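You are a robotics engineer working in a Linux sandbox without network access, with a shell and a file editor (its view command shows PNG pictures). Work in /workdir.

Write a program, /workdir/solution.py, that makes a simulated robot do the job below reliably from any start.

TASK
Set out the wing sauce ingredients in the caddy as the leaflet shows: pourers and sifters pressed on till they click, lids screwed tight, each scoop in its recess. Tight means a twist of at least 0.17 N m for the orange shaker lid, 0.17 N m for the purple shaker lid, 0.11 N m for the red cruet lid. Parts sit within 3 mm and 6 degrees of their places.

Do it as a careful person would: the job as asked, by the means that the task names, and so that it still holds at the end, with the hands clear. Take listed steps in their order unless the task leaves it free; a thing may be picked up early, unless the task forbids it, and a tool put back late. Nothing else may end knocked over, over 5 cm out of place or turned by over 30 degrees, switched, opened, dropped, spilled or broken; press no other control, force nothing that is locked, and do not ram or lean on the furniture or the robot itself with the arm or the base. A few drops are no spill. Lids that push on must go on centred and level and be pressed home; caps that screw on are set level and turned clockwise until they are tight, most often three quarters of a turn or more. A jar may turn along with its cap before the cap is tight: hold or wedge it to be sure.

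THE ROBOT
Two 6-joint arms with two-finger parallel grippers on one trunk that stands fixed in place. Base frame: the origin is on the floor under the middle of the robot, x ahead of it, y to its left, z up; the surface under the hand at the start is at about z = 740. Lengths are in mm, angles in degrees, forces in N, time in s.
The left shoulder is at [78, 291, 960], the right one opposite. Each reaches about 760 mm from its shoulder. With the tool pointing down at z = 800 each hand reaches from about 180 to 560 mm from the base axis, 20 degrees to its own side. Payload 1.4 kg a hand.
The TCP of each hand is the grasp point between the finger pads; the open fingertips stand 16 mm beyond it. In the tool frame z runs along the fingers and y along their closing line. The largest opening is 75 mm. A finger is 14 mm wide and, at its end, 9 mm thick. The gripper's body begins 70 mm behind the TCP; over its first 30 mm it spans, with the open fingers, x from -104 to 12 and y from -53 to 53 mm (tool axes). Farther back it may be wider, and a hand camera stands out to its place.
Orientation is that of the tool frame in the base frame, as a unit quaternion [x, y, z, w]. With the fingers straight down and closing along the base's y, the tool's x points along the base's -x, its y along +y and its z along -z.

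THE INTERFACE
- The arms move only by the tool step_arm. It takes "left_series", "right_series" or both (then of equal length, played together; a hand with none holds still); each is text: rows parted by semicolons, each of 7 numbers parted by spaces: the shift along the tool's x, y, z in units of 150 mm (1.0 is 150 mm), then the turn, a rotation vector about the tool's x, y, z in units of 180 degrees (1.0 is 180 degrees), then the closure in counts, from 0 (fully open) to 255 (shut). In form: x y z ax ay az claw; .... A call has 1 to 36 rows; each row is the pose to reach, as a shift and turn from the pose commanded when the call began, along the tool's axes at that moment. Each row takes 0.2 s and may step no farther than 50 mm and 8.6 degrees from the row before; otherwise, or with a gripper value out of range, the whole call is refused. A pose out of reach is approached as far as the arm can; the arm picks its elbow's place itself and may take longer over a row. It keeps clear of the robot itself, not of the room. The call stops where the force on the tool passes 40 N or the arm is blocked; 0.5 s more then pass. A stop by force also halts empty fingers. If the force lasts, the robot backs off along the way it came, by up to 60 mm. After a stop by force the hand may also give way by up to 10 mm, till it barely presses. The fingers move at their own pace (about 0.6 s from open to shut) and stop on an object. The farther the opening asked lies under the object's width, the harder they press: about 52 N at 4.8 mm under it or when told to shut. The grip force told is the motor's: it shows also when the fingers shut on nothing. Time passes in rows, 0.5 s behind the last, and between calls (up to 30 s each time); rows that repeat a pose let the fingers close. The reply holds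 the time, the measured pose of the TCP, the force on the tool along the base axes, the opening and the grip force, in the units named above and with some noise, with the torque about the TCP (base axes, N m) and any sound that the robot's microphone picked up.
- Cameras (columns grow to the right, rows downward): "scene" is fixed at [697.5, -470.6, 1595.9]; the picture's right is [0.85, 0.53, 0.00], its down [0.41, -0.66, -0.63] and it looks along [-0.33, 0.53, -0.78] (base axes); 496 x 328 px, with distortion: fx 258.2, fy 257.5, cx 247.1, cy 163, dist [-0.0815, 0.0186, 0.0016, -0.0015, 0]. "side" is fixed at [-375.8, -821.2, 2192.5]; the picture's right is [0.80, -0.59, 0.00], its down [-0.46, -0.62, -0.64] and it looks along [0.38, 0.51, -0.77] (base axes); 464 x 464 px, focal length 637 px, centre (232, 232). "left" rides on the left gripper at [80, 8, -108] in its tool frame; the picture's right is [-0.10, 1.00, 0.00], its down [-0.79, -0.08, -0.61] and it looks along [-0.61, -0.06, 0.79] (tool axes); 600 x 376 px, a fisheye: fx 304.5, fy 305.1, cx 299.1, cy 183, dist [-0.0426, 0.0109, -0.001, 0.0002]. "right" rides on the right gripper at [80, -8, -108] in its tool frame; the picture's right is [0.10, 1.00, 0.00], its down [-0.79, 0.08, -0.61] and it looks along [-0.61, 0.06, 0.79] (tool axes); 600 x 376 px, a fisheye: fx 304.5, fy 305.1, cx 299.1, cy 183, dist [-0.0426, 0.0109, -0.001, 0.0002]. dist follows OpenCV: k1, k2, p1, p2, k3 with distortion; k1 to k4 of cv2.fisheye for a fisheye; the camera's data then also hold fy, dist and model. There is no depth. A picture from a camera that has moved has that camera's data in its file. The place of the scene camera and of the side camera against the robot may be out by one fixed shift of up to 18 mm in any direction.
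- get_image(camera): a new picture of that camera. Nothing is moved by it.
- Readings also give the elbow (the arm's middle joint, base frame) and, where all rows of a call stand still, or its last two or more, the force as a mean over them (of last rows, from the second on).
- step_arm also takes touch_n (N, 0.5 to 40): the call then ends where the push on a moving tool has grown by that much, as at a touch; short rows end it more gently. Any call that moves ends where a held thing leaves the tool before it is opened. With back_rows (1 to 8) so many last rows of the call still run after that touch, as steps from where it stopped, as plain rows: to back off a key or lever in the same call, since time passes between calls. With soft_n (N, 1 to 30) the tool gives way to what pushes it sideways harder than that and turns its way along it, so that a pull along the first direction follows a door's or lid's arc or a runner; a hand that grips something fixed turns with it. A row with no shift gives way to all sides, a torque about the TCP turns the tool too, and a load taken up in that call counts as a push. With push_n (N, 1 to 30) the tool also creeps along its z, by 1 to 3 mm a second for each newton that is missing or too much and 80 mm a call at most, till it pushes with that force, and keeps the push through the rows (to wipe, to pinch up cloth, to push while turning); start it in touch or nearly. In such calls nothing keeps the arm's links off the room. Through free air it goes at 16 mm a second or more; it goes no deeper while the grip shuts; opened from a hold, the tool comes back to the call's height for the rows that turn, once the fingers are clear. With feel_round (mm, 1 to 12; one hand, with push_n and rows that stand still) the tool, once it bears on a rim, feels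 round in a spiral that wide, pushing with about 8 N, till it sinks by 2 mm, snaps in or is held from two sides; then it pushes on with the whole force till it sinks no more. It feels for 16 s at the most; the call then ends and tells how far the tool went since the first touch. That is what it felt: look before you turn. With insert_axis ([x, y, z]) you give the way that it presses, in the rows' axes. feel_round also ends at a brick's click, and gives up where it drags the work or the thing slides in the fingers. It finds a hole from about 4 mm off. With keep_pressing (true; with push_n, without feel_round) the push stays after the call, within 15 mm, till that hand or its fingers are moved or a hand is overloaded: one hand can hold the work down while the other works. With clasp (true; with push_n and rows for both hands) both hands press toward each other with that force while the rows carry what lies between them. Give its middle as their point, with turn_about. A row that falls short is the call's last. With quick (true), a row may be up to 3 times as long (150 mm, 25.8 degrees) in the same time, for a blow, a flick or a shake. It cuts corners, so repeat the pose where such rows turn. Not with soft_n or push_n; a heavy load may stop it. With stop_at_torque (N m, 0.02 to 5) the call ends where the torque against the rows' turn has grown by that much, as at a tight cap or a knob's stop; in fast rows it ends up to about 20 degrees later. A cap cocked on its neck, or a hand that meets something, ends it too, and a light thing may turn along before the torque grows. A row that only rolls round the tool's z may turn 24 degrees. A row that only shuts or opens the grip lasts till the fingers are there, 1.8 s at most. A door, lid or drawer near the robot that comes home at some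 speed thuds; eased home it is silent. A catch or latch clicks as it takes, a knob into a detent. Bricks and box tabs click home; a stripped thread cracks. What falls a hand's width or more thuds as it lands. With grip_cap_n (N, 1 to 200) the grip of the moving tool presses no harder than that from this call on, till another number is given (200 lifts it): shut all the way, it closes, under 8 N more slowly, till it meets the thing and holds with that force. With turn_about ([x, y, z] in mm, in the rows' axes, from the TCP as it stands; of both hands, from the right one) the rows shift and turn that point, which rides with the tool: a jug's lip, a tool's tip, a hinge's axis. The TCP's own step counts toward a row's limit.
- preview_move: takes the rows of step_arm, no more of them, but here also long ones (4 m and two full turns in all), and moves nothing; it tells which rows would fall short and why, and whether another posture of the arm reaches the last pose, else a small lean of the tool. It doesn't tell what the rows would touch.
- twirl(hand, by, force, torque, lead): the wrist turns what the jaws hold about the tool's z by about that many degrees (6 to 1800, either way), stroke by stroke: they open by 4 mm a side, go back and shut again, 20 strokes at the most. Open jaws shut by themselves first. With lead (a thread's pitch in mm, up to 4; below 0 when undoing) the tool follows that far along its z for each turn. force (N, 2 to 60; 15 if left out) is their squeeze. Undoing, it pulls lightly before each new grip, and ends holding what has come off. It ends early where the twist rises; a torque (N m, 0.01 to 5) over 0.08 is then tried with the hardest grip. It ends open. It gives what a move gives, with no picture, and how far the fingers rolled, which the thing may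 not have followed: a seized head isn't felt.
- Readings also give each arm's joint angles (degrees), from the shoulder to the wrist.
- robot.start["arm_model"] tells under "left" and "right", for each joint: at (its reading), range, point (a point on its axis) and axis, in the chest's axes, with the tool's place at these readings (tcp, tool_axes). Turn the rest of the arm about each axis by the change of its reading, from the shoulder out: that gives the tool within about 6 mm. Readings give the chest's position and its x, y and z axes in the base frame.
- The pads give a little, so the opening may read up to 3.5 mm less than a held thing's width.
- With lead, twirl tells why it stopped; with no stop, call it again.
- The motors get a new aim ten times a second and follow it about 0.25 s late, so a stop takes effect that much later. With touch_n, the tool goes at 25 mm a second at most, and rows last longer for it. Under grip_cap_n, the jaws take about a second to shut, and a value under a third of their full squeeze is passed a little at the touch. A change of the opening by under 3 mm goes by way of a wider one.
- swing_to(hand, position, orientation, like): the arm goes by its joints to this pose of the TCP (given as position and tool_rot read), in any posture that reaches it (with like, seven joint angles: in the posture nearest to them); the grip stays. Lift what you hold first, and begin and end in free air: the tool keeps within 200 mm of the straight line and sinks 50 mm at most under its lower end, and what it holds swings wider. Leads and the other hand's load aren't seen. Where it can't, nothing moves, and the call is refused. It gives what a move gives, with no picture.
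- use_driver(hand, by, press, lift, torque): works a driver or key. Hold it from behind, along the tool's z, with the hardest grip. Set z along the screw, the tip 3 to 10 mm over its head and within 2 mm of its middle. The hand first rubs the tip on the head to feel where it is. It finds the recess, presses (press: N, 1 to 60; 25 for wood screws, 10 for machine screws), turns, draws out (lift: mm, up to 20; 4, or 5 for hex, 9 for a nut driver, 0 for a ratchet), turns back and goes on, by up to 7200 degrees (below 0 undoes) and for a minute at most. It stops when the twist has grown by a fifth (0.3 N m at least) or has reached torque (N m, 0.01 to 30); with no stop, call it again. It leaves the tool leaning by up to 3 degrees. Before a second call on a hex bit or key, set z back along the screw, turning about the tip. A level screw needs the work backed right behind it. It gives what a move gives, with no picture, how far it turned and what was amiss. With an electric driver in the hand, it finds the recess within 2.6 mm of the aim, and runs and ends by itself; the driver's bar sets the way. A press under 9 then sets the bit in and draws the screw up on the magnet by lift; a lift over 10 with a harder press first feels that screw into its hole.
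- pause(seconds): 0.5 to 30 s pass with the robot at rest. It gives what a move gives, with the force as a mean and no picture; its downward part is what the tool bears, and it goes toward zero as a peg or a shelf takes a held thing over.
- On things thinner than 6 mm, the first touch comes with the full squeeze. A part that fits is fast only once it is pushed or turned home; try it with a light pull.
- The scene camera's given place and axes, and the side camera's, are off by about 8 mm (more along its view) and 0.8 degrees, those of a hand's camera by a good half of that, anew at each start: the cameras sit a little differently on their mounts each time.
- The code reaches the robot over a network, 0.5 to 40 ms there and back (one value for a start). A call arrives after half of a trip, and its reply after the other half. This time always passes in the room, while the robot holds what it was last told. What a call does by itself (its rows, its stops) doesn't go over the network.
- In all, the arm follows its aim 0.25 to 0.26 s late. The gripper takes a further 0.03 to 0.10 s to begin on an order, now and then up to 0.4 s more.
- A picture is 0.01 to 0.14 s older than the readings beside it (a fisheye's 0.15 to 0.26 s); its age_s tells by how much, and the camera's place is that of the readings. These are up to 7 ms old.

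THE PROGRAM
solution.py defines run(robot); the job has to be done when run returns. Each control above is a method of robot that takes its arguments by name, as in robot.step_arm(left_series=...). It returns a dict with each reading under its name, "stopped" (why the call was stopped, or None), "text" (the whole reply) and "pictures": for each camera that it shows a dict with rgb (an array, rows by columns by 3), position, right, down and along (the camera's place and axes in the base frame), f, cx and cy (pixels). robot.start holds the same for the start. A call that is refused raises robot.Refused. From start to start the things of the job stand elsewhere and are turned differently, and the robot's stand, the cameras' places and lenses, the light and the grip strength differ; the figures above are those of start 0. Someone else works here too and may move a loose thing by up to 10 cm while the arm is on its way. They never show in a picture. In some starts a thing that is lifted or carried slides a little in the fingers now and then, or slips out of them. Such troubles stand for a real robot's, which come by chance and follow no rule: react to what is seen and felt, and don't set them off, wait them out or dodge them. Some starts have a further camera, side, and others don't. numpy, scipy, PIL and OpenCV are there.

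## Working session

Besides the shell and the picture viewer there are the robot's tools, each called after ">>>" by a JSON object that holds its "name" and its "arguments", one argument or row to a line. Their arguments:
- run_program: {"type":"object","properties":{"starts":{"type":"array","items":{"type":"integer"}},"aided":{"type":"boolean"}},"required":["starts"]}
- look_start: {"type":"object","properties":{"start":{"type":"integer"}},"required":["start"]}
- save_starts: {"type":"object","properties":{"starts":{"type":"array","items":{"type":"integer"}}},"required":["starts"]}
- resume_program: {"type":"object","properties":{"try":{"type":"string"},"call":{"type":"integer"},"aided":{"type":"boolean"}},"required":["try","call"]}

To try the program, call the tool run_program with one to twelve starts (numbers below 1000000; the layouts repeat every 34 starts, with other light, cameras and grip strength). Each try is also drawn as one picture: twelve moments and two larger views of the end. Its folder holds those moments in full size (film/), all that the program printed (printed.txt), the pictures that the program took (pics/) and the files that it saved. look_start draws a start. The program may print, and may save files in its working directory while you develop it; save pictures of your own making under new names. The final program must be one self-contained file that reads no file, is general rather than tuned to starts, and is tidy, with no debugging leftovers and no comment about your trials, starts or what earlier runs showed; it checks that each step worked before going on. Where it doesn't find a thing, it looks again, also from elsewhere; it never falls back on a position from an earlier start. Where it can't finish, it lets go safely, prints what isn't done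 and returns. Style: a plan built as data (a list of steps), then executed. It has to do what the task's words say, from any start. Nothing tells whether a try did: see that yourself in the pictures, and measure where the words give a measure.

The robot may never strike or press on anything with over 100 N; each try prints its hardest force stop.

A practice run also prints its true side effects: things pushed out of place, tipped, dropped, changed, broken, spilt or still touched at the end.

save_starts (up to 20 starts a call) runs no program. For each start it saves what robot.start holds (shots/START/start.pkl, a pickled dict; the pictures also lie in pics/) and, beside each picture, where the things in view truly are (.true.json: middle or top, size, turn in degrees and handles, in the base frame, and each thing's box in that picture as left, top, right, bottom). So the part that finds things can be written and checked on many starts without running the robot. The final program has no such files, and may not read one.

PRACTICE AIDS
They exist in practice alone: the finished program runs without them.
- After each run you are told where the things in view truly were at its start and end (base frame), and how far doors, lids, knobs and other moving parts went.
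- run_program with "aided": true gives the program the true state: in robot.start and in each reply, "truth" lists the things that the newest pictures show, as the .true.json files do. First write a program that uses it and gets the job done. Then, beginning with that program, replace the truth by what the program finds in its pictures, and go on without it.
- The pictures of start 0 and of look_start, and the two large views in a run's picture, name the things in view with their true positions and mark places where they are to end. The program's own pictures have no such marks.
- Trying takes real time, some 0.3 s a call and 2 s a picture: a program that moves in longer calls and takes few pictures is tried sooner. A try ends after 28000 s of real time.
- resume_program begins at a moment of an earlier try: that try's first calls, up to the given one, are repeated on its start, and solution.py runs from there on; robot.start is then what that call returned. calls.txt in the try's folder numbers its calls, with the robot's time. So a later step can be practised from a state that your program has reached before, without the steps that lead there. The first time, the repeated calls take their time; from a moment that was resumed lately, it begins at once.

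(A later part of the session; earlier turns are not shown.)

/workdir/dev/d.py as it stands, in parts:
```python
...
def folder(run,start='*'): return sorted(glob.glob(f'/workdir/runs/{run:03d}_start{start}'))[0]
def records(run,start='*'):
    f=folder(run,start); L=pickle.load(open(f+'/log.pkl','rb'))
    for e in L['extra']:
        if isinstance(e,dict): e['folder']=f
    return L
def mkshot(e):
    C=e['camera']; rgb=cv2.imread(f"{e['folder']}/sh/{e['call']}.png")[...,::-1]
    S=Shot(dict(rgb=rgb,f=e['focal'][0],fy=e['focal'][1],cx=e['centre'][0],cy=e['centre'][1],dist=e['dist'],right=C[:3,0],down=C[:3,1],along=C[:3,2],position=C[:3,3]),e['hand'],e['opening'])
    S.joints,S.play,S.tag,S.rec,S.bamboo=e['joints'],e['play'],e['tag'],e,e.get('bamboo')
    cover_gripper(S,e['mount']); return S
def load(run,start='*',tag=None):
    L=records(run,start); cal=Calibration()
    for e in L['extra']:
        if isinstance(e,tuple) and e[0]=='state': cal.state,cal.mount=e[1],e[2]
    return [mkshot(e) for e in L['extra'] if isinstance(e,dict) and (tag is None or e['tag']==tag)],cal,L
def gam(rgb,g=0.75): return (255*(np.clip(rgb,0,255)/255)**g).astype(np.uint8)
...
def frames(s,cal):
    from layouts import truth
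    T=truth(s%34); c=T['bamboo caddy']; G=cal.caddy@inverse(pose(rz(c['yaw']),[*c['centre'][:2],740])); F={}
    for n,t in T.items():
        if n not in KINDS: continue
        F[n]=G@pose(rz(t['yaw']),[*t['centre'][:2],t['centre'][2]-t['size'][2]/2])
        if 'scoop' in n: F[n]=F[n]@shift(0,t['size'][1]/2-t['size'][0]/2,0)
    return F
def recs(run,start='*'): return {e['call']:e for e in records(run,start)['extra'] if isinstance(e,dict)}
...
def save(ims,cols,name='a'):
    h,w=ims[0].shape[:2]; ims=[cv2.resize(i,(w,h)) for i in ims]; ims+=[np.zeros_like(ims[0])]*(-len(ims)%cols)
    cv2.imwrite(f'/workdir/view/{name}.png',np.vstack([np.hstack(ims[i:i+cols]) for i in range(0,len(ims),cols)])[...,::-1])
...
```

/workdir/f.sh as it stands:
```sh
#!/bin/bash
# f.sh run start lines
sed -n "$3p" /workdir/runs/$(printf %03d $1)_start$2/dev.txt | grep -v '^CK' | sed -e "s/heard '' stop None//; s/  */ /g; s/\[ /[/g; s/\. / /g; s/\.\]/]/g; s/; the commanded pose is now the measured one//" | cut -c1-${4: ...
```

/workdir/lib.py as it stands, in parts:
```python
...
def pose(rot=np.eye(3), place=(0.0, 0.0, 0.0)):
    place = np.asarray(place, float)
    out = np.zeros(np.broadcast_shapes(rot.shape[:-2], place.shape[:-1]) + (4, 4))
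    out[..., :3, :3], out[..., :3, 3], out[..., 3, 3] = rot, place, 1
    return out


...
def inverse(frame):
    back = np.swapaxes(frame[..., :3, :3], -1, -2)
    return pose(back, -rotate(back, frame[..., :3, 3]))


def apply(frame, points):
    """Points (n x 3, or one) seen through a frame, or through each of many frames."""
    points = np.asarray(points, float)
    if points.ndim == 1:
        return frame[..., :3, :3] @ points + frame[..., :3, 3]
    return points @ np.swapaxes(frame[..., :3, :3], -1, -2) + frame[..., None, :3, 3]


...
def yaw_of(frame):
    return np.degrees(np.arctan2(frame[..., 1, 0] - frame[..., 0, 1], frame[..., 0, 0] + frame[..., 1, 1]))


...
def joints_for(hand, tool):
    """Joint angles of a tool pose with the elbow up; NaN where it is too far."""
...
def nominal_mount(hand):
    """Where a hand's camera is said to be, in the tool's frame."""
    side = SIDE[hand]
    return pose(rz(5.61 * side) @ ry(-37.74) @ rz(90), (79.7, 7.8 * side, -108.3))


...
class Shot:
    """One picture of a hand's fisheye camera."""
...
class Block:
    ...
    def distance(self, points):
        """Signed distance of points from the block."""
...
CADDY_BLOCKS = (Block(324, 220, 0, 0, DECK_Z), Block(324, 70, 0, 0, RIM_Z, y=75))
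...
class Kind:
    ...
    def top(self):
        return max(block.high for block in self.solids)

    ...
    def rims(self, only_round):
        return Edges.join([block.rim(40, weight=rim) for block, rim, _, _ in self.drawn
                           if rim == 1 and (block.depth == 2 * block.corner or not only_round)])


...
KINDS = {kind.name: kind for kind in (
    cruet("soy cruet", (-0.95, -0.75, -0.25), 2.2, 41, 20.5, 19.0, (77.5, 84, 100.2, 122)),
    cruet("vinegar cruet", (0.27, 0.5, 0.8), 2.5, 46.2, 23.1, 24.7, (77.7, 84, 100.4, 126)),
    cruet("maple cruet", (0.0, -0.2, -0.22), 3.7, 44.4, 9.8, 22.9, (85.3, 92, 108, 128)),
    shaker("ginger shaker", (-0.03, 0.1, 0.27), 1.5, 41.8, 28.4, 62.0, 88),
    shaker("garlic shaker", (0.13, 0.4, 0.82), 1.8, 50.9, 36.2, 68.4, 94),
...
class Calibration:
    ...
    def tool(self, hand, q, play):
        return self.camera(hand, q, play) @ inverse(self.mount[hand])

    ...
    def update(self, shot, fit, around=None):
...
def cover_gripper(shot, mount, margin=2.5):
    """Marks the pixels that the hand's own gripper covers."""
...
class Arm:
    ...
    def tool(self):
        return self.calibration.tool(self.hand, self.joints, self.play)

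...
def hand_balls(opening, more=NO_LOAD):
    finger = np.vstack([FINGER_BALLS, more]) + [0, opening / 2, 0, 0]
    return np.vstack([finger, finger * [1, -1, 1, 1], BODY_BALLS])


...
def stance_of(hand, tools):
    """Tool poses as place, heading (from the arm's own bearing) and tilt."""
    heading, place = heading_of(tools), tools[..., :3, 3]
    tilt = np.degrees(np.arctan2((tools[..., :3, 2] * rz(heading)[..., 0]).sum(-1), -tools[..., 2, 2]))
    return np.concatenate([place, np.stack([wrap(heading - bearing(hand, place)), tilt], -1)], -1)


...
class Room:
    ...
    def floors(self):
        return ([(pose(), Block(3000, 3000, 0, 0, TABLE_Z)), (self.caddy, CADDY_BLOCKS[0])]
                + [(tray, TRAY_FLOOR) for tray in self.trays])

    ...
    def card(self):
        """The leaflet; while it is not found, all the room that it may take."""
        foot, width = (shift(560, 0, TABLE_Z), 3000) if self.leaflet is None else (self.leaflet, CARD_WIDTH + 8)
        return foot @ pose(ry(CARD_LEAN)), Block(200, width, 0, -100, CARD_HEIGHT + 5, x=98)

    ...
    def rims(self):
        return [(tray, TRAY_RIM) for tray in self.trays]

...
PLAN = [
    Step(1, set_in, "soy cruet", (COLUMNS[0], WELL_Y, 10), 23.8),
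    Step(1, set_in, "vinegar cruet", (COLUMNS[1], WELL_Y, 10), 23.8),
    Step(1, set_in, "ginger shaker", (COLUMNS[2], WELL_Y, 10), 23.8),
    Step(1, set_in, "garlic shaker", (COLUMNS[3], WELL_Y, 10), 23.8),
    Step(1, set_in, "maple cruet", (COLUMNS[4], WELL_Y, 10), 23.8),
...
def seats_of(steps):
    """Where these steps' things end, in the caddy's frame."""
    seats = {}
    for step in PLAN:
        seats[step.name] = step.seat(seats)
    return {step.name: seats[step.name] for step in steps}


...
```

```bash
cd /workdir; grep -h -i -E 'hardest|force' runs/032_start*/printed.txt | cut -c1-200; for s in 35 36 37 41 43 45 53 60; do echo == $s; grep -E 'MOVED' runs/032_start$s/dev.txt | sed 's/  */ /g; s/\.0//g' | cut -c1-100; done; cat runs/032_start53/calls.txt | sed -n 736,742p | cut -c1-250
```

```text
== 35
546 !! MOVED garlic [5. 0. 0.] to [496, 255, 769] yaw -173 -166 tilt 90 90
751 !! MOVED yellow [-34. 3. -11.] to [574, -247, 749] yaw 130 -98 tilt 50 0
== 36
== 37
270 !! MOVED TB [ 17. -70. 0.] to [446, -284, 754] yaw 64 62 tilt 0 0
833 !! MOVED white [3. 3. 2.] to [460, 119, 844] yaw -65 -65 tilt 0 4
835 !! MOVED white [-3. -4. -2.] to [457, 115, 842] yaw -65 -65 tilt 3 0
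976 !! MOVED beige [ 4. -2. 0.] to [452, -12, 880] yaw 82 81 tilt 0 2
979 !! MOVED vinegar [-3. 2. -1.] to [448, -10, 813] yaw -163 -163 tilt 3 0
979 !! MOVED beige [-6. 4. -1.] to [448, -10, 880] yaw 82 82 tilt 3 0
986 !! MOVED vinegar [ 3. -2. 1.] to [451, -12, 814] yaw -163 -163 tilt 0 3
986 !! MOVED beige [ 5. -3. 0.] to [453, -13, 880] yaw 82 81 tilt 0 3
989 !! MOVED vinegar [-3. 2. -1.] to [448, -10, 813] yaw -163 -163 tilt 3 0
989 !! MOVED beige [-6. 3. -1.] to [448, -11, 880] yaw 82 82 tilt 3 0
996 !! MOVED beige [ 3. -2. 0.] to [451, -12, 880] yaw 82 82 tilt 0 2
1000 !! MOVED beige [-4. 1. 0.] to [448, -11, 880] yaw 81 82 tilt 2 0
1010 !! MOVED beige [ 4. -2. 0.] to [452, -13, 880] yaw 82 82 tilt 0 2
1014 !! MOVED beige [-6. 3. -1.] to [448, -11, 880] yaw 82 82 tilt 3 0
1021 !! MOVED beige [ 5. -3. 0.] to [453, -14, 880] yaw 82 82 tilt 0 3
1024 !! MOVED vinegar [-4. 2. -1.] to [447, -11, 813] yaw -162 -162 tilt 4 0
1024 !! MOVED beige [-8. 3. -1.] to [447, -12, 880] yaw 82 82 tilt 4 1
1031 !! MOVED beige [ 6. -3. 0.] to [454, -14, 880] yaw 82 82 tilt 0 3
1033 !! MOVED beige [-6. 3. 0.] to [448, -11, 880] yaw 82 82 tilt 3 0
1040 !! MOVED beige [ 5. -3. 0.] to [453, -14, 880] yaw 82 82 tilt 0 3
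1045 !! MOVED beige [-5. 3. 0.] to [448, -11, 880] yaw 81 81 tilt 3 0
== 41
475 !! MOVED beige [-3. 2. 0.] to [471, 177, 880] yaw -169 -170 tilt 0 2
476 !! MOVED beige [ 4. -2. 0.] to [475, 175, 880] yaw -170 -170 tilt 2 0
489 !! MOVED beige [-4. 1. 0.] to [471, 176, 880] yaw -170 -170 tilt 0 2
490 !! MOVED beige [ 4. -1. 0.] to [475, 175, 880] yaw -170 -170 tilt 2 0
== 43
241 !! MOVED garlic [64. 26. 0.] to [398, 493, 791] yaw 35 37 tilt 0 0
542 !! MOVED white [-4. 2. 1.] to [480, 302, 843] yaw -175 -176 tilt 0 3
543 !! MOVED white [ 4. -3. -1.] to [484, 299, 842] yaw -176 -176 tilt 3 0
554 !! MOVED white [-1. 4. 0.] to [484, 304, 843] yaw -176 -175 tilt 1 3
558 !! MOVED white [-1. -5. -1.] to [484, 299, 842] yaw -175 -175 tilt 3 0
570 !! MOVED white [-3. 7. 1.] to [484, 307, 844] yaw -176 -175 tilt 2 6
574 !! MOVED garlic [-1. -4. -2.] to [484, 299, 797] yaw 6 6 tilt 6 0
574 !! MOVED white [ 0. -9. -2.] to [484, 299, 842] yaw -175 -175 tilt 6 0
585 !! MOVED white [4. 2. 1.] to [488, 301, 843] yaw -174 -177 tilt 0 3
586 !! MOVED garlic [-2. 3. 1.] to [484, 303, 799] yaw 4 6 tilt 3 6
586 !! MOVED white [-4. 7. 1.] to [484, 308, 844] yaw -177 -175 tilt 3 6
587 !! MOVED garlic [ 0. -4. -2.] to [484, 299, 797] yaw 6 6 tilt 6 0
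587 !! MOVED white [ 0. -9. -2.] to [484, 299, 842] yaw -175 -175 tilt 6 0
598 !! MOVED white [4. 1. 1.] to [488, 300, 843] yaw -174 -176 tilt 0 3
599 !! MOVED white [-3. 8. 1.] to [485, 308, 844] yaw -176 -175 tilt 3 6
600 !! MOVED garlic [-1. -4. -2.] to [484, 299, 797] yaw 6 4 tilt 6 0
600 !! MOVED white [-1. -9. -2.] to [484, 299, 842] yaw -175 -176 tilt 6 0
614 !! MOVED garlic [1. 4. 2.] to [485, 303, 799] yaw 4 6 tilt 0 6
614 !! MOVED white [1. 9. 2.] to [485, 308, 844] yaw -176 -175 tilt 0 6
616 !! MOVED garlic [-1. -4. -2.] to [484, 299, 797] yaw 6 6 tilt 6 0
616 !! MOVED white [-1. -9. -2.] to [484, 299, 842] yaw -175 -175 tilt 6 0
637 !! MOVED hTB [ 1. 6. 14.] to [338, -17, 766] yaw -90 -91 tilt 0 4
637 !! MOVED hts [-2. 2. 9.] to [303, -242, 762] yaw -41 -33 tilt 7 21
637 !! MOVED TB [-1. 3. 9.] to [414, -132, 763] yaw -91 -92 tilt 0 4
638 !! MOVED hTB [ 18. 51. -14.] to [356, 34, 752] yaw -91 -87 tilt 4 0
638 !! MOVED hts [20. 36. -8.] to [323, -206, 754] yaw -33 -61 tilt 21 76
638 !! MOVED TB [26. 58. -9.] to [440, -74, 754] yaw -92 -89 tilt 4 0
638 !! MOVED purple [ 2. 43. 0.] to [544, 94, 750] yaw 88 90 tilt 0 0
872 !! MOVED maple [ 0. 5. -2.] to [549, 306, 814] yaw 6 6 tilt 6 0
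887 !! MOVED maple [-1. 5. -2.] to [549, 306, 814] yaw 6 6 tilt 6 0
908 !! MOVED maple [-1. 6. -2.] to [549, 307, 814] yaw 6 6 tilt 6 0
929 !! MOVED maple [-3. 2. -1.] to [549, 307, 814] yaw 6 6 tilt 3 0
985 !! MOVED TB [ 0. 3. 28.] to [440, -70, 783] yaw -91 -91 tilt 0 1
986 !! MOVED TB [-86. 200. 23.] to [354, 130, 806] yaw -91 -65 tilt 1 1
989 !! MOVED TB [ 0. 0. -30.] to [354, 130, 776] yaw -65 -65 tilt 1 1
992 !! MOVED TB [ 2. -2. -5.] to [356, 128, 771] yaw -65 -65 tilt 1 1
1012 !! MOVED TB [ 0. 0. 30.] to [356, 128, 798] yaw -66 -66 tilt 0 1
1013 !! MOVED TB [15. 43. 5.] to [371, 171, 803] yaw -66 5 tilt 1 1
1016 !! MOVED TB [ 0. 0. -25.] to [371, 171, 778] yaw 5 5 tilt 1 1
1020 !! MOVED TB [-1. 0. -6.] to [370, 171, 771] yaw 5 5 tilt 1 1
1024 !! MOVED TB [-1. -3. -4.] to [369, 170, 765] yaw 6 6 tilt 1 2
== 45
878 !! MOVED white [2. 3. 1.] to [409, 109, 844] yaw -30 -30 tilt 1 3
878 !! MOVED purple [2. 3. 1.] to [409, 109, 842] yaw -165 -165 tilt 1 3
879 !! MOVED white [-4. -3. -2.] to [405, 106, 842] yaw -30 -30 tilt 3 0
879 !! MOVED purple [-4. -3. -1.] to [405, 106, 841] yaw -165 -165 tilt 3 0
890 !! MOVED garlic [ 4. -3. 3.] to [409, 103, 800] yaw -1 -1 tilt 0 7
890 !! MOVED white [ 9. -5. 3.] to [414, 101, 845] yaw -30 -30 tilt 0 7
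890 !! MOVED purple [ 9. -5. 2.] to [414, 101, 843] yaw -165 -165 tilt 0 7
894 !! MOVED garlic [-4. 2. -3.] to [405, 105, 797] yaw -1 -4 tilt 7 0
894 !! MOVED white [-9. 4. -3.] to [405, 105, 842] yaw -30 -33 tilt 7 0
894 !! MOVED purple [-9. 4. -2.] to [405, 105, 841] yaw -165 -168 tilt 7 1
904 !! MOVED white [ 6. -2. 2.] to [410, 104, 844] yaw -32 -31 tilt 0 4
904 !! MOVED purple [ 6. -1. 1.] to [410, 105, 842] yaw -167 -166 tilt 0 4
909 !! MOVED white [-5. -2. -2.] to [405, 106, 842] yaw -33 -33 tilt 4 0
909 !! MOVED purple [-5. -2. -1.] to [405, 106, 841] yaw -168 -168 tilt 4 0
918 !! MOVED garlic [ 4. -2. 2.] to [409, 104, 799] yaw -3 -1 tilt 0 6
918 !! MOVED white [ 9. -3. 2.] to [414, 103, 844] yaw -33 -30 tilt 0 6
918 !! MOVED purple [ 9. -3. 2.] to [414, 103, 843] yaw -168 -165 tilt 0 6
922 !! MOVED garlic [-4. 1. -3.] to [405, 105, 797] yaw -1 -4 tilt 7 0
922 !! MOVED white [-9. 3. -3.] to [405, 105, 842] yaw -30 -34 tilt 7 0
922 !! MOVED purple [-9. 3. -2.] to [405, 105, 841] yaw -165 -169 tilt 7 0
934 !! MOVED white [ 4. -2. 1.] to [408, 104, 843] yaw -31 -31 tilt 0 2
934 !! MOVED purple [ 4. -2. 0.] to [408, 104, 841] yaw -166 -166 tilt 0 2
938 !! MOVED white [-4. 0. -1.] to [405, 105, 842] yaw -31 -31 tilt 3 0
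938 !! MOVED purple [-4. 0. -1.] to [405, 105, 841] yaw -166 -166 tilt 3 0
1147 !! MOVED red [ -1. 2. -50.] to [404, 40, 873] yaw 106 11 tilt 0 0
== 53
761 !! MOVED purple [4. 0. 0.] to [668, -35, 750] yaw 156 155 tilt 0 0
765 !! MOVED maple [-6. 6. 3.] to [547, -12, 817] yaw -3 -1 tilt 0 9
775 !! MOVED maple [ 7. -7. -3.] to [554, -19, 814] yaw -1 -2 tilt 9 0
== 60
348 !! MOVED beige [2. 1. 3.] to [602, -257, 761] yaw -63 -62 tilt 0 0
800 !! MOVED orange [69. 21. 0.] to [792, -310, 750] yaw 50 48 tilt 0 0
736 1323.8 s step_arm
737 1325.3 s step_arm
738 1327.5 s step_arm
739 1329.3 s step_arm
740 1338.8 s step_arm
741 1339.8 s pause
742 1340.8 s pause
```

```bash
cd /workdir; ./py <<'E'
S=seats_of(PLAN)
def ev(s,calls,names):
    L=records(32,s); B={e[1]:e for e in L['extra'] if isinstance(e,tuple) and e[0]=='bear'}
    H=[e for e in L['extra'] if isinstance(e,tuple) and e[0]=='held']
    for c in calls:
        if c not in B: continue
        e=B[c]; T=e[5]; C=min(H,key=lambda h:abs(h[1]-c))[7]; balls=hand_balls(e[11])
        best=(99,)
        for n in names:
            for b in KINDS[n].solids:
                d=b.distance(apply(inverse(C@S[n])@T,balls[:,:3]))-balls[:,3]
                if d.min()<best[0]: best=(d.min(),n[:6],balls[d.argmin()])
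        n=names[-1]; top=apply(inverse(T)@C@S[n],[0,0,KINDS[n].top])
        print(s,c,e[3],stance_of(e[3],T)[3:].round(),'open',e[11],'gap %.1f'%best[0],best[1],best[2],'top in tool',top.round(),'F',e[7].round(1))
ev(37,range(973,992),['vinegar cruet','beige pourer'])
ev(41,range(473,478),['vinegar cruet','beige pourer'])
ev(43,list(range(566,577))+[584,585,586,587],['garlic shaker','white sifter'])
ev(45,range(886,896),['garlic shaker','purple shaker lid'])
E
```

```text
37 973 left [-73.  20.] open 41.0 gap 23.4 beige  [-28.   26.5 -23.    7. ] top in tool [-73.  13. -18.] F [-1.3  0.4  1.7]
37 974 left [-85.  20.] open 41.0 gap 17.9 beige  [-28.   26.5 -23.    7. ] top in tool [-70.  25. -20.] F [-0.1  0.1  2.2]
37 975 left [-85.  20.] open 41.0 gap 17.5 beige  [-28.   26.5 -23.    7. ] top in tool [-69.  25. -20.] F [ 1.3 -0.5  1.7]
37 980 left [-37.  20.] open 40.6 gap 19.0 beige  [-28.  -26.3 -23.    7. ] top in tool [-72. -25. -21.] F [-0.3  0.   2.2]
37 981 left [-49.  20.] open 40.6 gap 24.8 beige  [-28.  -26.3 -23.    7. ] top in tool [-75. -13. -20.] F [-1.   0.7  1.3]
37 982 left [-61.  20.] open 40.6 gap 30.8 beige  [-28.  -26.3 -23.    7. ] top in tool [-77.  -1. -20.] F [-0.9  0.5  1.8]
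37 983 left [-73.  20.] open 40.6 gap 25.7 beige  [-28.   26.3 -23.    7. ] top in tool [-76.  12. -20.] F [-1.4  0.8  0.7]
37 984 left [-85.  20.] open 40.6 gap 19.0 beige  [-28.   26.3 -23.    7. ] top in tool [-72.  25. -21.] F [0.1 0.2 3.2]
37 985 left [-85.  20.] open 40.6 gap 19.1 beige  [-28.   26.3 -23.    7. ] top in tool [-72.  24. -21.] F [-1.2  0.8  0.2]
37 990 left [-37.  20.] open 40.6 gap 18.6 beige  [-28.  -26.3 -23.    7. ] top in tool [-72. -25. -22.] F [-1.   1.   1.2]
37 991 left [-49.  20.] open 40.6 gap 24.5 beige  [-28.  -26.3 -23.    7. ] top in tool [-75. -13. -20.] F [ 0.6 -0.   2.3]
41 473 left [-100.   10.] open 41.4 gap 19.3 beige  [ -2.  -28.7 -34.    9. ] top in tool [ 39. -33. -55.] F [ 0.4 -0.2 -1.2]
43 566 left [-28.  -0.] open 41.1 gap 15.3 white  [-20.    25.55 -11.     5.  ] top in tool [-55.  37.   2.] F [-0.2 -1.2  3.8]
43 567 left [-40.  -0.] open 41.1 gap 13.2 white  [-20.    25.55 -11.     5.  ] top in tool [-46.  48.   2.] F [-0.6 -0.8  2.9]
43 568 left [-44.  -1.] open 41.1 gap 12.7 white  [-20.    25.55 -11.     5.  ] top in tool [-42.  51.   1.] F [-0.1 -0.8  2.6]
43 569 left [-44.  -1.] open 41.1 gap 12.8 white  [-20.    25.55 -11.     5.  ] top in tool [-43.  50.   2.] F [ 0.2 -0.5 -0.1]
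43 576 left [44. -0.] open 40.5 gap 14.0 white  [-20.   -25.25 -11.     5.  ] top in tool [-52. -40.   2.] F [-0.4 -1.2  2.3]
43 584 left [-44.   0.] open 40.5 gap 13.2 white  [-20.    25.25 -11.     5.  ] top in tool [-43.  51.   1.] F [ 0.1 -0.8  4. ]
43 585 left [-43.  -0.] open 40.5 gap 12.9 white  [-20.    25.25 -11.     5.  ] top in tool [-44.  50.   1.] F [-1.3 -0.6  0.8]
45 886 left [-85.  10.] open 41.4 gap 23.3 purple [-20.   25.7 -11.    5. ] top in tool [-68.  18.   8.] F [-0.4  0.5  4.2]
45 887 left [-98.   9.] open 41.4 gap 18.5 purple [-20.   25.7 -11.    5. ] top in tool [-63.  32.   7.] F [-0.9  0.9  5. ]
45 888 left [-99.   9.] open 41.4 gap 17.6 purple [-20.   25.7 -11.    5. ] top in tool [-62.  33.   7.] F [-0.5  1.6  3.8]
45 889 left [-99.   9.] open 41.2 gap 18.0 purple [-20.   25.6 -11.    5. ] top in tool [-62.  33.   7.] F [-1.  1.  3.]
```

```bash
cd /workdir; ./py <<'E'
S=seats_of(PLAN)
def ev(s,calls,n,host):
    L=records(32,s); B={e[1]:e for e in L['extra'] if isinstance(e,tuple) and e[0]=='bear'}
    H=[e for e in L['extra'] if isinstance(e,tuple) and e[0]=='held']
    e=[B[c] for c in calls if c in B][0]; h=e[3]
    def rd(c):
        r=L['log'][c-1][2]; return pose(Rotation.from_quat(r[h+'_tool_rot']).as_matrix(),r[h+'_position']),r
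    K=inverse(rd(e[1])[0])@e[5]; C=min(H,key=lambda x:abs(x[1]-e[1]))[7]
    for c in calls:
        T,r=rd(c); T=T@K
        print(s,c,L['log'][c-1][0],stance_of(h,T).round(),'open',r[h+'_width'],'top',apply(inverse(T)@C@S[n],[0,0,KINDS[n].top]).round(),'host',apply(inverse(T)@C@S[host],[0,0,KINDS[host].top]).round(),'F',r[h+'_contact_force'],r[h+'_moment'])
    print('caddy',C[:3,3],yaw_of(C))
ev(37,range(974,982),'beige pourer','orange shaker lid')
ev(45,range(887,897),'purple shaker lid','orange shaker lid')
E
```

```text
37 974 step_arm [449.  55. 851. -85.  20.] open 41.0 top [-70.  25. -20.] host [-1.  0.  5.] F [-0.2, -0.2, 1.7] [0.02, 0.02, 0.05]
37 975 step_arm [448.  54. 852. -85.  20.] open 41.0 top [-68.  25. -20.] host [0. 1. 5.] F [1.1, -0.6, 1.7] [-0.02, 0.08, -0.04]
37 976 step_arm [447.  55. 850. -85.  20.] open 52.6 top [-69.  26. -21.] host [-1.  2.  4.] F [1.9, 0.4, 0.5] [-0.03, 0.01, -0.03]
37 977 step_arm [439.  48. 850. -24.  22.] open 52.6 top [-63. -26. -22.] host [-0. 10.  3.] F [0.7, 0.6, 1.0] [0.0, -0.02, -0.02]
37 978 step_arm [441.  46. 852. -24.  22.] open 52.6 top [-60. -27. -22.] host [3. 9. 4.] F [-0.2, 0.9, -0.8] [-0.02, -0.01, -0.02]
37 979 step_arm [442.  46. 852. -24.  22.] open 40.6 top [-60. -28. -21.] host [3. 9. 4.] F [-1.0, -0.1, -0.6] [0.01, 0.04, -0.01]
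37 980 step_arm [443.  51. 851. -36.  22.] open 40.6 top [-68. -20. -19.] host [1. 5. 4.] F [-0.5, 0.2, 2.0] [0.02, 0.04, 0.03]
37 981 step_arm [444.  52. 851. -48.  21.] open 40.6 top [-72. -10. -19.] host [1. 4. 4.] F [-0.8, 0.3, 1.7] [0.01, 0.06, 0.03]
caddy [522.26  50.43 740.  ] 86.41624724875912
45 887 step_arm [406. 181. 850. -98.   9.] open 41.4 top [-63.  32.   7.] host [-4.  2.  4.] F [-0.5, 1.8, 5.0] [0.01, 0.21, 0.03]
45 888 step_arm [406. 181. 850. -99.   9.] open 41.4 top [-62.  33.   7.] host [-4.  2.  4.] F [-1.2, 0.7, 4.0] [0.02, 0.18, 0.07]
45 889 step_arm [406. 181. 850. -99.   9.] open 41.2 top [-63.  33.   7.] host [-4.  2.  4.] F [-0.8, 1.3, 3.0] [0.04, 0.14, -0.03]
45 890 step_arm [414. 178. 851. -99.   9.] open 53.7 top [-63.  25.   8.] host [-5. -6.  4.] F [0.0, 0.6, -0.3] [0.03, 0.03, -0.02]
45 891 step_arm [399. 176. 848. -20.   9.] open 53.7 top [-48. -46.   4.] host [-5.  4.  1.] F [-1.8, 0.8, 1.0] [-0.06, 0.01, -0.1]
45 892 step_arm [397. 174. 848. -19.   9.] open 53.2 top [-47. -44.   4.] host [-5.  7.  1.] F [-0.5, 0.2, 0.0] [0.03, -0.02, -0.05]
45 893 step_arm [397. 174. 848. -19.   9.] open 53.5 top [-48. -45.   4.] host [-5.  6.  1.] F [-1.0, -0.2, -0.7] [0.02, 0.01, -0.07]
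45 894 step_arm [398. 174. 848. -19.   9.] open 53.5 top [-48. -45.   4.] host [-5.  6.  1.] F [-0.5, 0.0, 0.1] [0.03, 0.05, -0.02]
45 895 step_arm [398. 174. 848. -19.   9.] open 41.7 top [-47. -44.   4.] host [-5.  7.  1.] F [-0.8, 1.0, 0.4] [0.05, 0.04, 0.01]
45 896 step_arm [398. 176. 848. -31.   9.] open 41.6 top [-56. -35.   5.] host [-4.  6.  1.] F [-1.0, -0.4, 1.7] [0.05, -0.02, 0.01]
caddy [331.49 172.58 740.  ] -89.79623484935155
```

View /workdir/runs/032_start45/film.png

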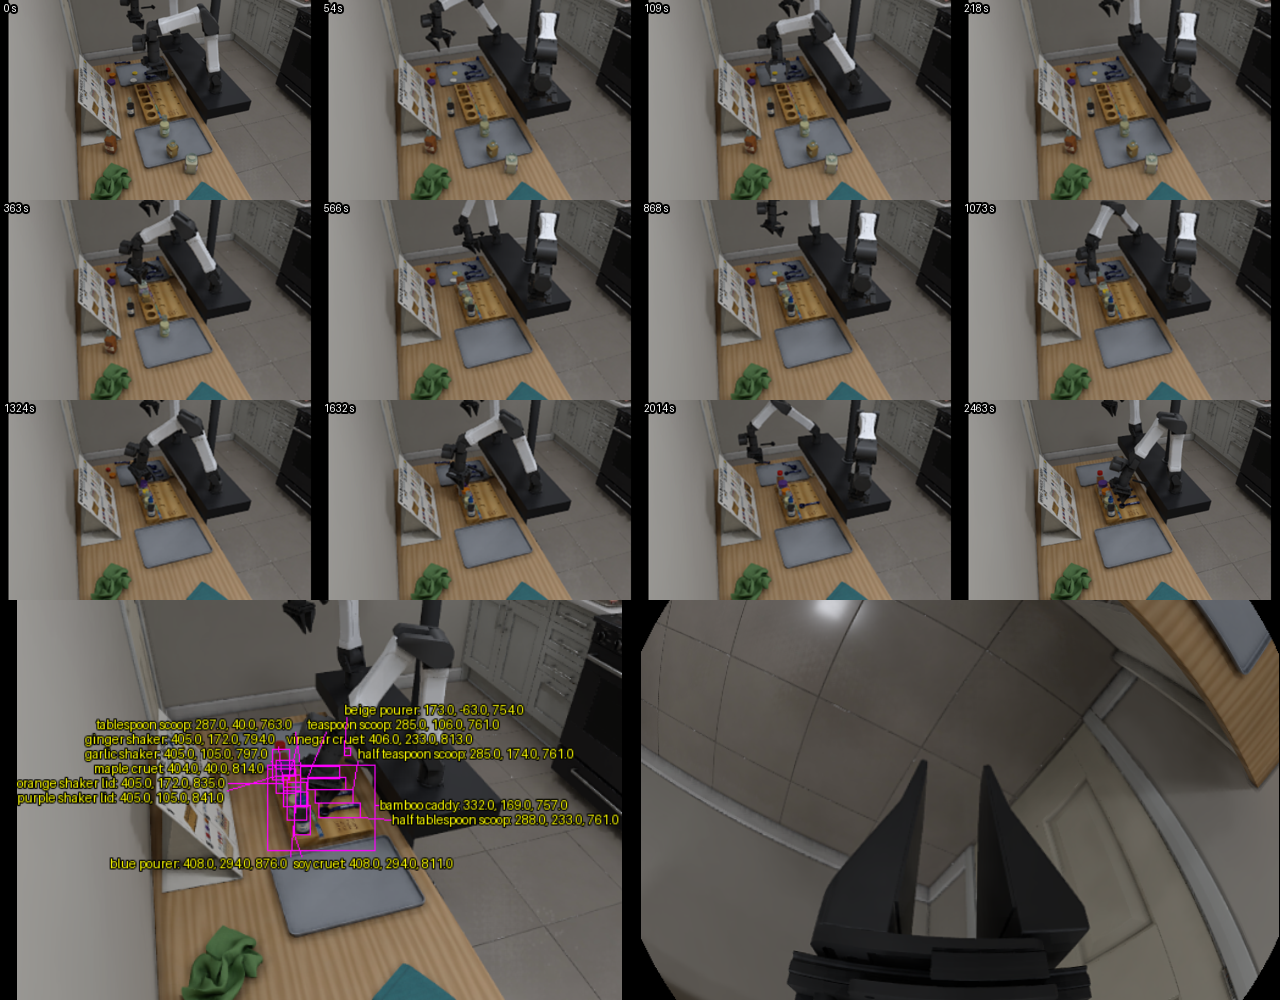

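```bash
cd /workdir; ./f.sh 32 36 126,182 150; ./f.sh 32 45 141,175 150; ./f.sh 32 60 234,252 150
```

```text
283 see white NO sup 0.00 seen 0.00 ch [0 0 0 0 0 0] lean 0.0 err [-1.1 2.5 0.8]
283 see yellow NO sup 0.00 seen 0.00 ch [0 0 0 0 0 0] lean 0.0 err [-2.8 2.8 0.8]
286 caddy --
286 see beige ok sup 0.85 seen 0.95 ch [-1.9 1.6 1.5 0 -0 -0 ] lean 0.0 err [-2.2 -0.1 2 ]
286 see ts NO sup 0.00 seen 0.00 ch [0 0 0 0 0 0] lean 0.1 err [-0 2.7 1.5]
286 see hTB NO sup 0.00 seen 0.00 ch [0 0 0 0 0 0] lean 0.6 err [-1 2.2 1.5]
290 see beige ok sup 0.82 seen 0.93 ch [0.3 0 -0.7 0 -0 -0 ] lean 0.0 err [-2.2 0.2 1.4]
295 closed off [-0.3 0.4 5.9] opening 43.3 / 31.5 F [-2.6 -0.8 6.6]
beige pourer: a finger stands on something
296 take beige right
299 caddy sup 0.84 seen 0.21 surprise 0.7 d [0.6 0.4 -0.5 -0 -0.1 -0 ]
299 see beige ok sup 0.78 seen 0.95 ch [1.1 -1 1.3 0 -0 -0 ] lean 0.0 err [-0.9 0.7 1.8]
299 see ts NO sup 0.00 seen 0.00 ch [0 0 0 0 0 0] lean 0.1 err [1.5 3.8 1.3]
299 see hTB NO sup 0.00 seen 0.00 ch [0 0 0 0 0 0] lean 0.6 err [0.6 3.3 1.3]
302 caddy sup 0.71 seen 0.48 surprise 0.7 d [-0.4 -0.3 0.2 -0 0 0 ]
302 see beige ok sup 0.81 seen 1.00 ch [1.1 -0.6 1.2 0 -0 -0 ] lean 0.0 err [-0.3 1.8 1.7]
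302 see white NO sup 0.00 seen 0.00 ch [0 0 0 0 0 0] lean 0.0 err [-2.4 1.6 1.2]
302 see yellow NO sup 0.00 seen 0.00 ch [0 0 0 0 0 0] lean 0.0 err [-1.9 2.2 1.2]
305 caddy sup 0.84 seen 0.22 surprise 1.2 d [1 0.4 -0.8 -0 -0.1 -0.1]
305 see beige ok sup 0.79 seen 0.94 ch [-1 0.9 1.1 0 -0 -0 ] lean 0.0 err [-1.1 0.5 1.6]
305 see ts NO sup 0.00 seen 0.00 ch [0 0 0 0 0 0] lean 0.1 err [0.6 2.6 1.1]
305 see hTB NO sup 0.00 seen 0.00 ch [0 0 0 0 0 0] lean 0.6 err [-0.2 2.5 1.1]
309 see beige ok sup 0.74 seen 0.94 ch [0.2 0 -0.6 0 -0 -0 ] lean 0.0 err [-1.1 0.8 1 ]
314 closed off [2.7 0.5 5.8] opening 43.3 / 31.5 F [-1.7 -0.1 3.6]
beige pourer: a finger stands on something
315 take beige right
318 caddy --
318 see beige ok sup 0.81 seen 0.95 ch [0.3 0.7 1.2 -0 -0 -0 ] lean 0.0 err [-1.8 0.8 1.7]
318 see ts NO sup 0.00 seen 0.00 ch [0 0 0 0 0 0] lean 0.1 err [0.7 3.2 1.2]
318 see hTB NO sup 0.00 seen 0.00 ch [0 0 0 0 0 0] lean 0.6 err [-0.1 3.2 1.2]
321 caddy sup 0.71 seen 0.49 surprise 0.8 d [-0.3 -0.5 0.2 -0 0 0 ]
321 see beige ok sup 0.81 seen 1.00 ch [1.2 -1.5 1.2 0 -0 -0 ] lean 0.0 err [-0.2 1.9 1.7]
321 see white NO sup 0.00 seen 0.00 ch [0 0 0 0 0 0] lean 0.0 err [-1.5 2.6 1.2]
321 see yellow NO sup 0.00 seen 0.00 ch [0 0 0 0 0 0] lean 0.0 err [-1.4 2.1 1.2]
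324 caddy --
324 see beige ok sup 0.80 seen 0.97 ch [-1 2.2 1.3 -0 -0 -0 ] lean 0.0 err [-2.4 1 1.8]
324 see ts NO sup 0.00 seen 0.00 ch [0 0 0 0 0 0] lean 0.1 err [-0.1 2.6 1.3]
324 see hTB NO sup 0.00 seen 0.00 ch [0 0 0 0 0 0] lean 0.6 err [-0.9 2.8 1.3]
328 see beige ok sup 0.74 seen 0.91 ch [0.3 -0.2 -0.6 0 -0 -0 ] lean 0.0 err [-2.2 1.3 1.2]
333 closed off [0.1 -0.1 6 ] opening 43.1 / 31.5 F [-2.7 -0.8 4.8]
beige pourer: a finger stands on something
334 take beige right
337 caddy sup 0.71 seen 0.48 surprise 0.5 d [-0.1 -0.1 -0 -0 0 0 ]
337 see beige ok sup 0.77 seen 1.00 ch [1.2 -2 1 0 -0 -0 ] lean 0.0 err [-0.4 2.1 1.5]
337 see white NO sup 0.00 seen 0.00 ch [0 0 0 0 0 0] lean 0.0 err [-1.9 2.8 1 ]
337 see yellow NO sup 0.00 seen 0.00 ch [0 0 0 0 0 0] lean 0.0 err [-1.4 2.6 1 ]
341 see beige ok sup 0.79 seen 1.00 ch [-0.1 0.2 -0 0 -0 0 ] lean 0.0 err [-0.7 2 1.5]
344 closed off [0.7 0.5 0.4] opening 29.8 / 31.5 F [-0.7 -0 0.7]
346 see beige ok sup 0.75 seen 0.77 ch [0 0.6 -0 -0 0 0 ] lean 0.1 err [0.2 2.2 0.4]
347 taken stance [518 -199 798 78 26] open 29.8 in hand [5.3 -0 20 ] F [-0.3 -0.1 -0.3] true [232.4 138 37.5] yaw -76 tilt 0
350 caddy sup 0.87 seen 0.09 surprise 0.4 d [0.3 -0.2 -0.1 -0 -0 -0 ]
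350 see beige ok sup 0.80 seen 0.78 ch [-0.1 0.3 -0.1 0 0 0 ] lean 0.3 err [0.5 -2.3 0.5]
350 see vinegar ok sup 0.78 seen 0.88 ch [-0.6 -0.2 0 0 -0 -0 ] lean 0.0 err [-0.4 -0.6 0 ]
353 caddy sup 0.82 seen 0.13 surprise 0.4 d [0.2 -0 -0.2 -0 -0 -0 ]
353 see beige ok sup 0.79 seen 0.78 ch [0 0.2 -0.1 0 -0 0 ] lean 0.2 err [0.3 -1.1 0.8]
353 see vinegar ok sup 0.75 seen 0.76 ch [0 0 -0 0 -0 -0] lean 0.1 err [-0.3 -0.6 -0 ]
354 approach off [0.2 -0 14.4 -0.3 -0 0.1] push 0.5 heard 'snap' stop None [1 26] true [-64.7 74.1 139.5] yaw -118 tilt 0

352 take beige left
355 caddy --
355 see beige NO sup 0.23 seen 0.92 ch [0 0 0 0 0 0] lean 0.0 err [-670.9 228.5 0.5]
beige pourer: it is not where it was
beige pourer: it is nowhere in sight
beige pourer: it is nowhere in sight
479 take beige left
482 caddy sup 0.78 seen 0.61 surprise 1.8 d [0.3 1.9 0.4 0.1 -0.1 0.1]
482 see beige NO sup 0.27 seen 1.00 ch [0 0 0 0 0 0] lean 0.0 err [-360.4 175.5 18.5]
beige pourer: it is not where it was
492 take beige left
495 caddy sup 0.86 seen 0.29 surprise 1.0 d [-0.9 -1.4 -0.5 -0.2 0.1 -0 ]
495 see beige ok sup 0.63 seen 0.81 ch [2.4 3.6 -2.6 0 -0 0 ] lean 0.0 err [-303.4 155.5 15.9]
499 see beige ok sup 0.57 seen 0.78 ch [0.1 -0.7 -3.3 -0 0 -0 ] lean 0.0 err [-302.7 155.6 12.6]
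502 closed off [-0.1 0.6 3.9] opening 43.1 / 31.5 F [-0.8 0.3 4.6]
beige pourer: a finger stands on something
503 take beige left
506 caddy sup 0.83 seen 0.30 surprise 0.6 d [0.3 0.2 0 0 -0 -0 ]
506 see beige ok sup 0.64 seen 0.81 ch [-1.7 -9.3 -3.2 0 -0 0 ] lean 0.0 err [-294.1 153.7 15.3]
511 see beige ok sup 0.58 seen 0.78 ch [-0.3 0.5 -3.7 0.1 0 -0 ] lean 0.1 err [-294.6 153.5 11.7]
514 closed off [-0.2 -1.1 4.7] opening 42.7 / 31.5 F [-2.1 0.5 7.8]
beige pourer: a finger stands on something
515 take beige left
518 caddy sup 0.81 seen 0.53 surprise 1.6 d [1 0.4 0.1 0.1 -0.1 0 ]
518 see beige ok sup 0.57 seen 0.77 ch [-7.6 0.7 -7 -0 0 0 ] lean 0.0 err [-294.9 146.3 11.5]
521 caddy sup 0.84 seen 0.59 surprise 0.9 d [-0.7 -0.6 -0.2 -0.1 0.1 0 ]
521 see beige ok sup 0.63 seen 0.80 ch [4.8 9.4 -4 -0 0 0 ] lean 0.0 err [-304.3 151.2 14.5]
524 caddy sup 0.84 seen 0.59 surprise 1.0 d [-0.1 -0.2 -0.2 -0 0 0 ]
524 see beige ok sup 0.58 seen 0.78 ch [1.2 2.6 -4 0 0 0 ] lean 0.0 err [-306.8 152.4 14.5]
528 see beige ok sup 0.53 seen 0.76 ch [0.3 -2.6 -5.1 -0.1 -0 -0 ] lean 0.1 err [-304.2 152.7 9.3]
530 closed off [-1.3 1.9 6.2] opening 43.0 / 31.5 F [-2.9 1.4 5.7]
beige pourer: the hand met something
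531 STEP press_on beige pourer False 179 calls cpu 37

459 STEP press_on yellow sifter True 81 calls cpu 23
459 take white right
463 caddy sup 0.68 seen 0.45 surprise 0.9 d [0.8 -0.2 -0.9 -0 -0.1 0 ]
463 see white ok sup 0.64 seen 1.00 ch [1 1.2 2.7 0.1 -0 0 ] lean 0.1 err [3.1 2.3 2.7]
467 see white ok sup 0.56 seen 1.00 ch [0.2 -0 -0.6 0.2 -0 -0 ] lean 0.2 err [3.2 2.5 2.2]
472 closed off [1.3 -0.1 4.5] opening 53.2 / 42.6 F [-1.3 0.1 0.2]
white sifter: a finger stands on something
473 take white right
476 caddy sup 0.75 seen 0.53 surprise 0.7 d [0.1 0 -0.3 -0 -0.1 -0 ]
476 see white ok sup 0.69 seen 1.00 ch [-0.7 1 2.1 0.1 -0 0 ] lean 0.1 err [2 1.6 2.1]
476 see ts NO sup 0.00 seen 0.00 ch [0 0 0 0 0 0] lean 0.9 err [-0.9 2 2.1]
482 see white ok sup 0.67 seen 1.00 ch [0.1 -0.3 -0.2 0.1 -0 -0 ] lean 0.2 err [2.4 1.7 1.9]
484 closed off [2 0.6 0.9] opening 41.1 / 42.6 F [-0.5 -0.2 0.2]
486 see white ok sup 0.71 seen 0.75 ch [0.1 0 0.5 0.2 -0.1 0 ] lean 0.4 err [1.7 1.2 2.7]
487 taken stance [608 -170 797 57 32] open 41.1 in hand [7.1 -0.1 18.1] F [-0.6 0.3 -0.4] true [239.1 115.8 36 ] yaw -74 tilt 0
490 caddy sup 0.89 seen 0.27 surprise 0.7 d [-0.4 0.6 0.5 0.1 0.1 0 ]
490 see white ok sup 0.75 seen 0.78 ch [-0 0.4 -0.3 0 0 0 ] lean 0.7 err [1.7 -1.2 1.8]
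490 see garlic ok sup 0.67 seen 0.84 ch [1.3 0.3 -0 -0 0.1 -0.2] lean 0.1 err [-0.1 -0.2 -0 ]
```

```bash
cd /workdir; cat >> dev/d.py <<'E'
def load_ck(run,start,call):
    """(crew,left,truth) of a checkpoint, offline"""
    import types,lib
    m=types.ModuleType('solmod'); m.__dict__.update(vars(lib)); sys.modules['solmod']=m; f=folder(run,start); first=pickle.load(open(f+'/ck/lens.pkl','rb'))
    class U(pickle.Unpickler):
        def persistent_load(s,p):
            if p=='robot': return None
            if p[0]=='kind': return KINDS[p[1]]
            if p[0]=='step': return replace(next(x for x in PLAN if x.name==p[1]),stage=p[2])
            S=Shot(first[p[1]],p[1]); cover_gripper(S,nominal_mount(p[1])); return S
    (crew,left),truth=U(open(f'{f}/ck/{call}.pkl','rb')).load(); return crew,left,truth
def last_ck(run,start,call): return max(c for c in (int(x.split('/')[-1][:-4]) for x in glob.glob(folder(run,start)+'/ck/[0-9]*.pkl')) if c<=call)
def tool_at_call(L,crew,hand,c):
    r=L['log'][c-1][2]; return crew.calibration.tool(hand,joints_for(hand,pose(Rotation.from_quat(r[hand+'_tool_rot']).as_matrix(),r[hand+'_position'])),0),r
def nearest(room,T,opening,skip=(),k=4):
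    balls=hand_balls(opening); out=[]
    items=[('floor%d'%i,x) for i,x in enumerate(room.floors())]+[('rim',x) for x in room.rims()]+[('card',room.card()),('step',(room.caddy,CADDY_BLOCKS[1]))]+[(n,(F,b)) for n,F in room.frames(skip).items() for b in KINDS[n].solids]
    for n,(F,b) in items:
        d=b.distance(apply(inverse(F)@T,balls[:,:3]))-balls[:,3]; out.append((round(d.min(),1),n[:12],balls[d.argmin()].round().tolist()))
    return sorted(out)[:k]
E
./py <<'E'
crew,left,truth=load_ck(32,36,last_ck(32,36,295)); L=records(32,36)
for c in (288,291,292,293,294,295,314,333):
    T,r=tool_at_call(L,crew,'right',c); print(c,stance_of('right',T).round(),r['right_contact_force'],r['right_moment'],nearest(crew.room,T,43,['beige pourer'],3))
R=recs(32,36); save([gam(mkshot(R[c]).rgb) for c in (286,290)],2)
E
```

```text
288 [ 511. -193.  771.  -13.   26.] [-1.6, 0.6, 2.0] [0.09, -0.01, 0.08] [(np.float64(4.0), 'rim', [2.0, 26.0, 11.0, 4.0]), (np.float64(11.6), 'floor2', [2.0, -26.0, 11.0, 4.0]), (np.float64(15.6), 'floor0', [2.0, -26.0, 11.0, 4.0])]
291 [ 511. -193.  771.  -13.   26.] [-0.3, -0.2, 0.8] [0.06, 0.03, 0.01] [(np.float64(3.9), 'rim', [2.0, 26.0, 11.0, 4.0]), (np.float64(11.6), 'floor2', [2.0, -26.0, 11.0, 4.0]), (np.float64(15.6), 'floor0', [2.0, -26.0, 11.0, 4.0])]
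292 [ 512. -194.  772.  -13.   26.] [-0.1, -0.5, 1.2] [0.05, 0.07, 0.03] [(np.float64(3.9), 'rim', [2.0, 26.0, 11.0, 4.0]), (np.float64(11.7), 'floor2', [2.0, -26.0, 11.0, 4.0]), (np.float64(15.7), 'floor0', [2.0, -26.0, 11.0, 4.0])]
293 [ 512. -193.  771.  -13.   26.] [-1.1, -0.6, 2.8] [0.07, -0.01, 0.0] [(np.float64(3.8), 'rim', [2.0, 26.0, 11.0, 4.0]), (np.float64(11.6), 'floor2', [2.0, -26.0, 11.0, 4.0]), (np.float64(15.5), 'floor0', [2.0, 26.0, 11.0, 4.0])]
294 [ 512. -194.  771.  -13.   26.] [-2.1, -1.0, 5.9] [0.12, 0.05, 0.04] [(np.float64(3.2), 'rim', [2.0, 26.0, 11.0, 4.0]), (np.float64(11.1), 'floor2', [2.0, -26.0, 11.0, 4.0]), (np.float64(15.1), 'floor0', [2.0, -26.0, 11.0, 4.0])]
295 [ 511. -193.  771.  -13.   26.] [-2.6, -1.2, 6.7] [0.13, 0.06, 0.07] [(np.float64(3.7), 'rim', [2.0, 26.0, 11.0, 4.0]), (np.float64(11.5), 'floor2', [2.0, -26.0, 11.0, 4.0]), (np.float64(15.5), 'floor0', [2.0, 26.0, 11.0, 4.0])]
314 [ 514. -195.  771.    7.   27.] [-1.4, -0.6, 3.5] [0.11, 0.03, 0.02] [(np.float64(3.2), 'rim', [2.0, 26.0, 11.0, 4.0]), (np.float64(11.2), 'floor2', [2.0, 26.0, 11.0, 4.0]), (np.float64(15.2), 'floor0', [2.0, 26.0, 11.0, 4.0])]
333 [ 513. -192.  771.  -33.   26.] [-2.3, -0.2, 5.4] [0.08, -0.03, 0.01] [(np.float64(3.3), 'rim', [2.0, 26.0, 11.0, 4.0]), (np.float64(11.2), 'floor2', [2.0, -26.0, 11.0, 4.0]), (np.float64(15.2), 'floor0', [2.0, -26.0, 11.0, 4.0])]
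```

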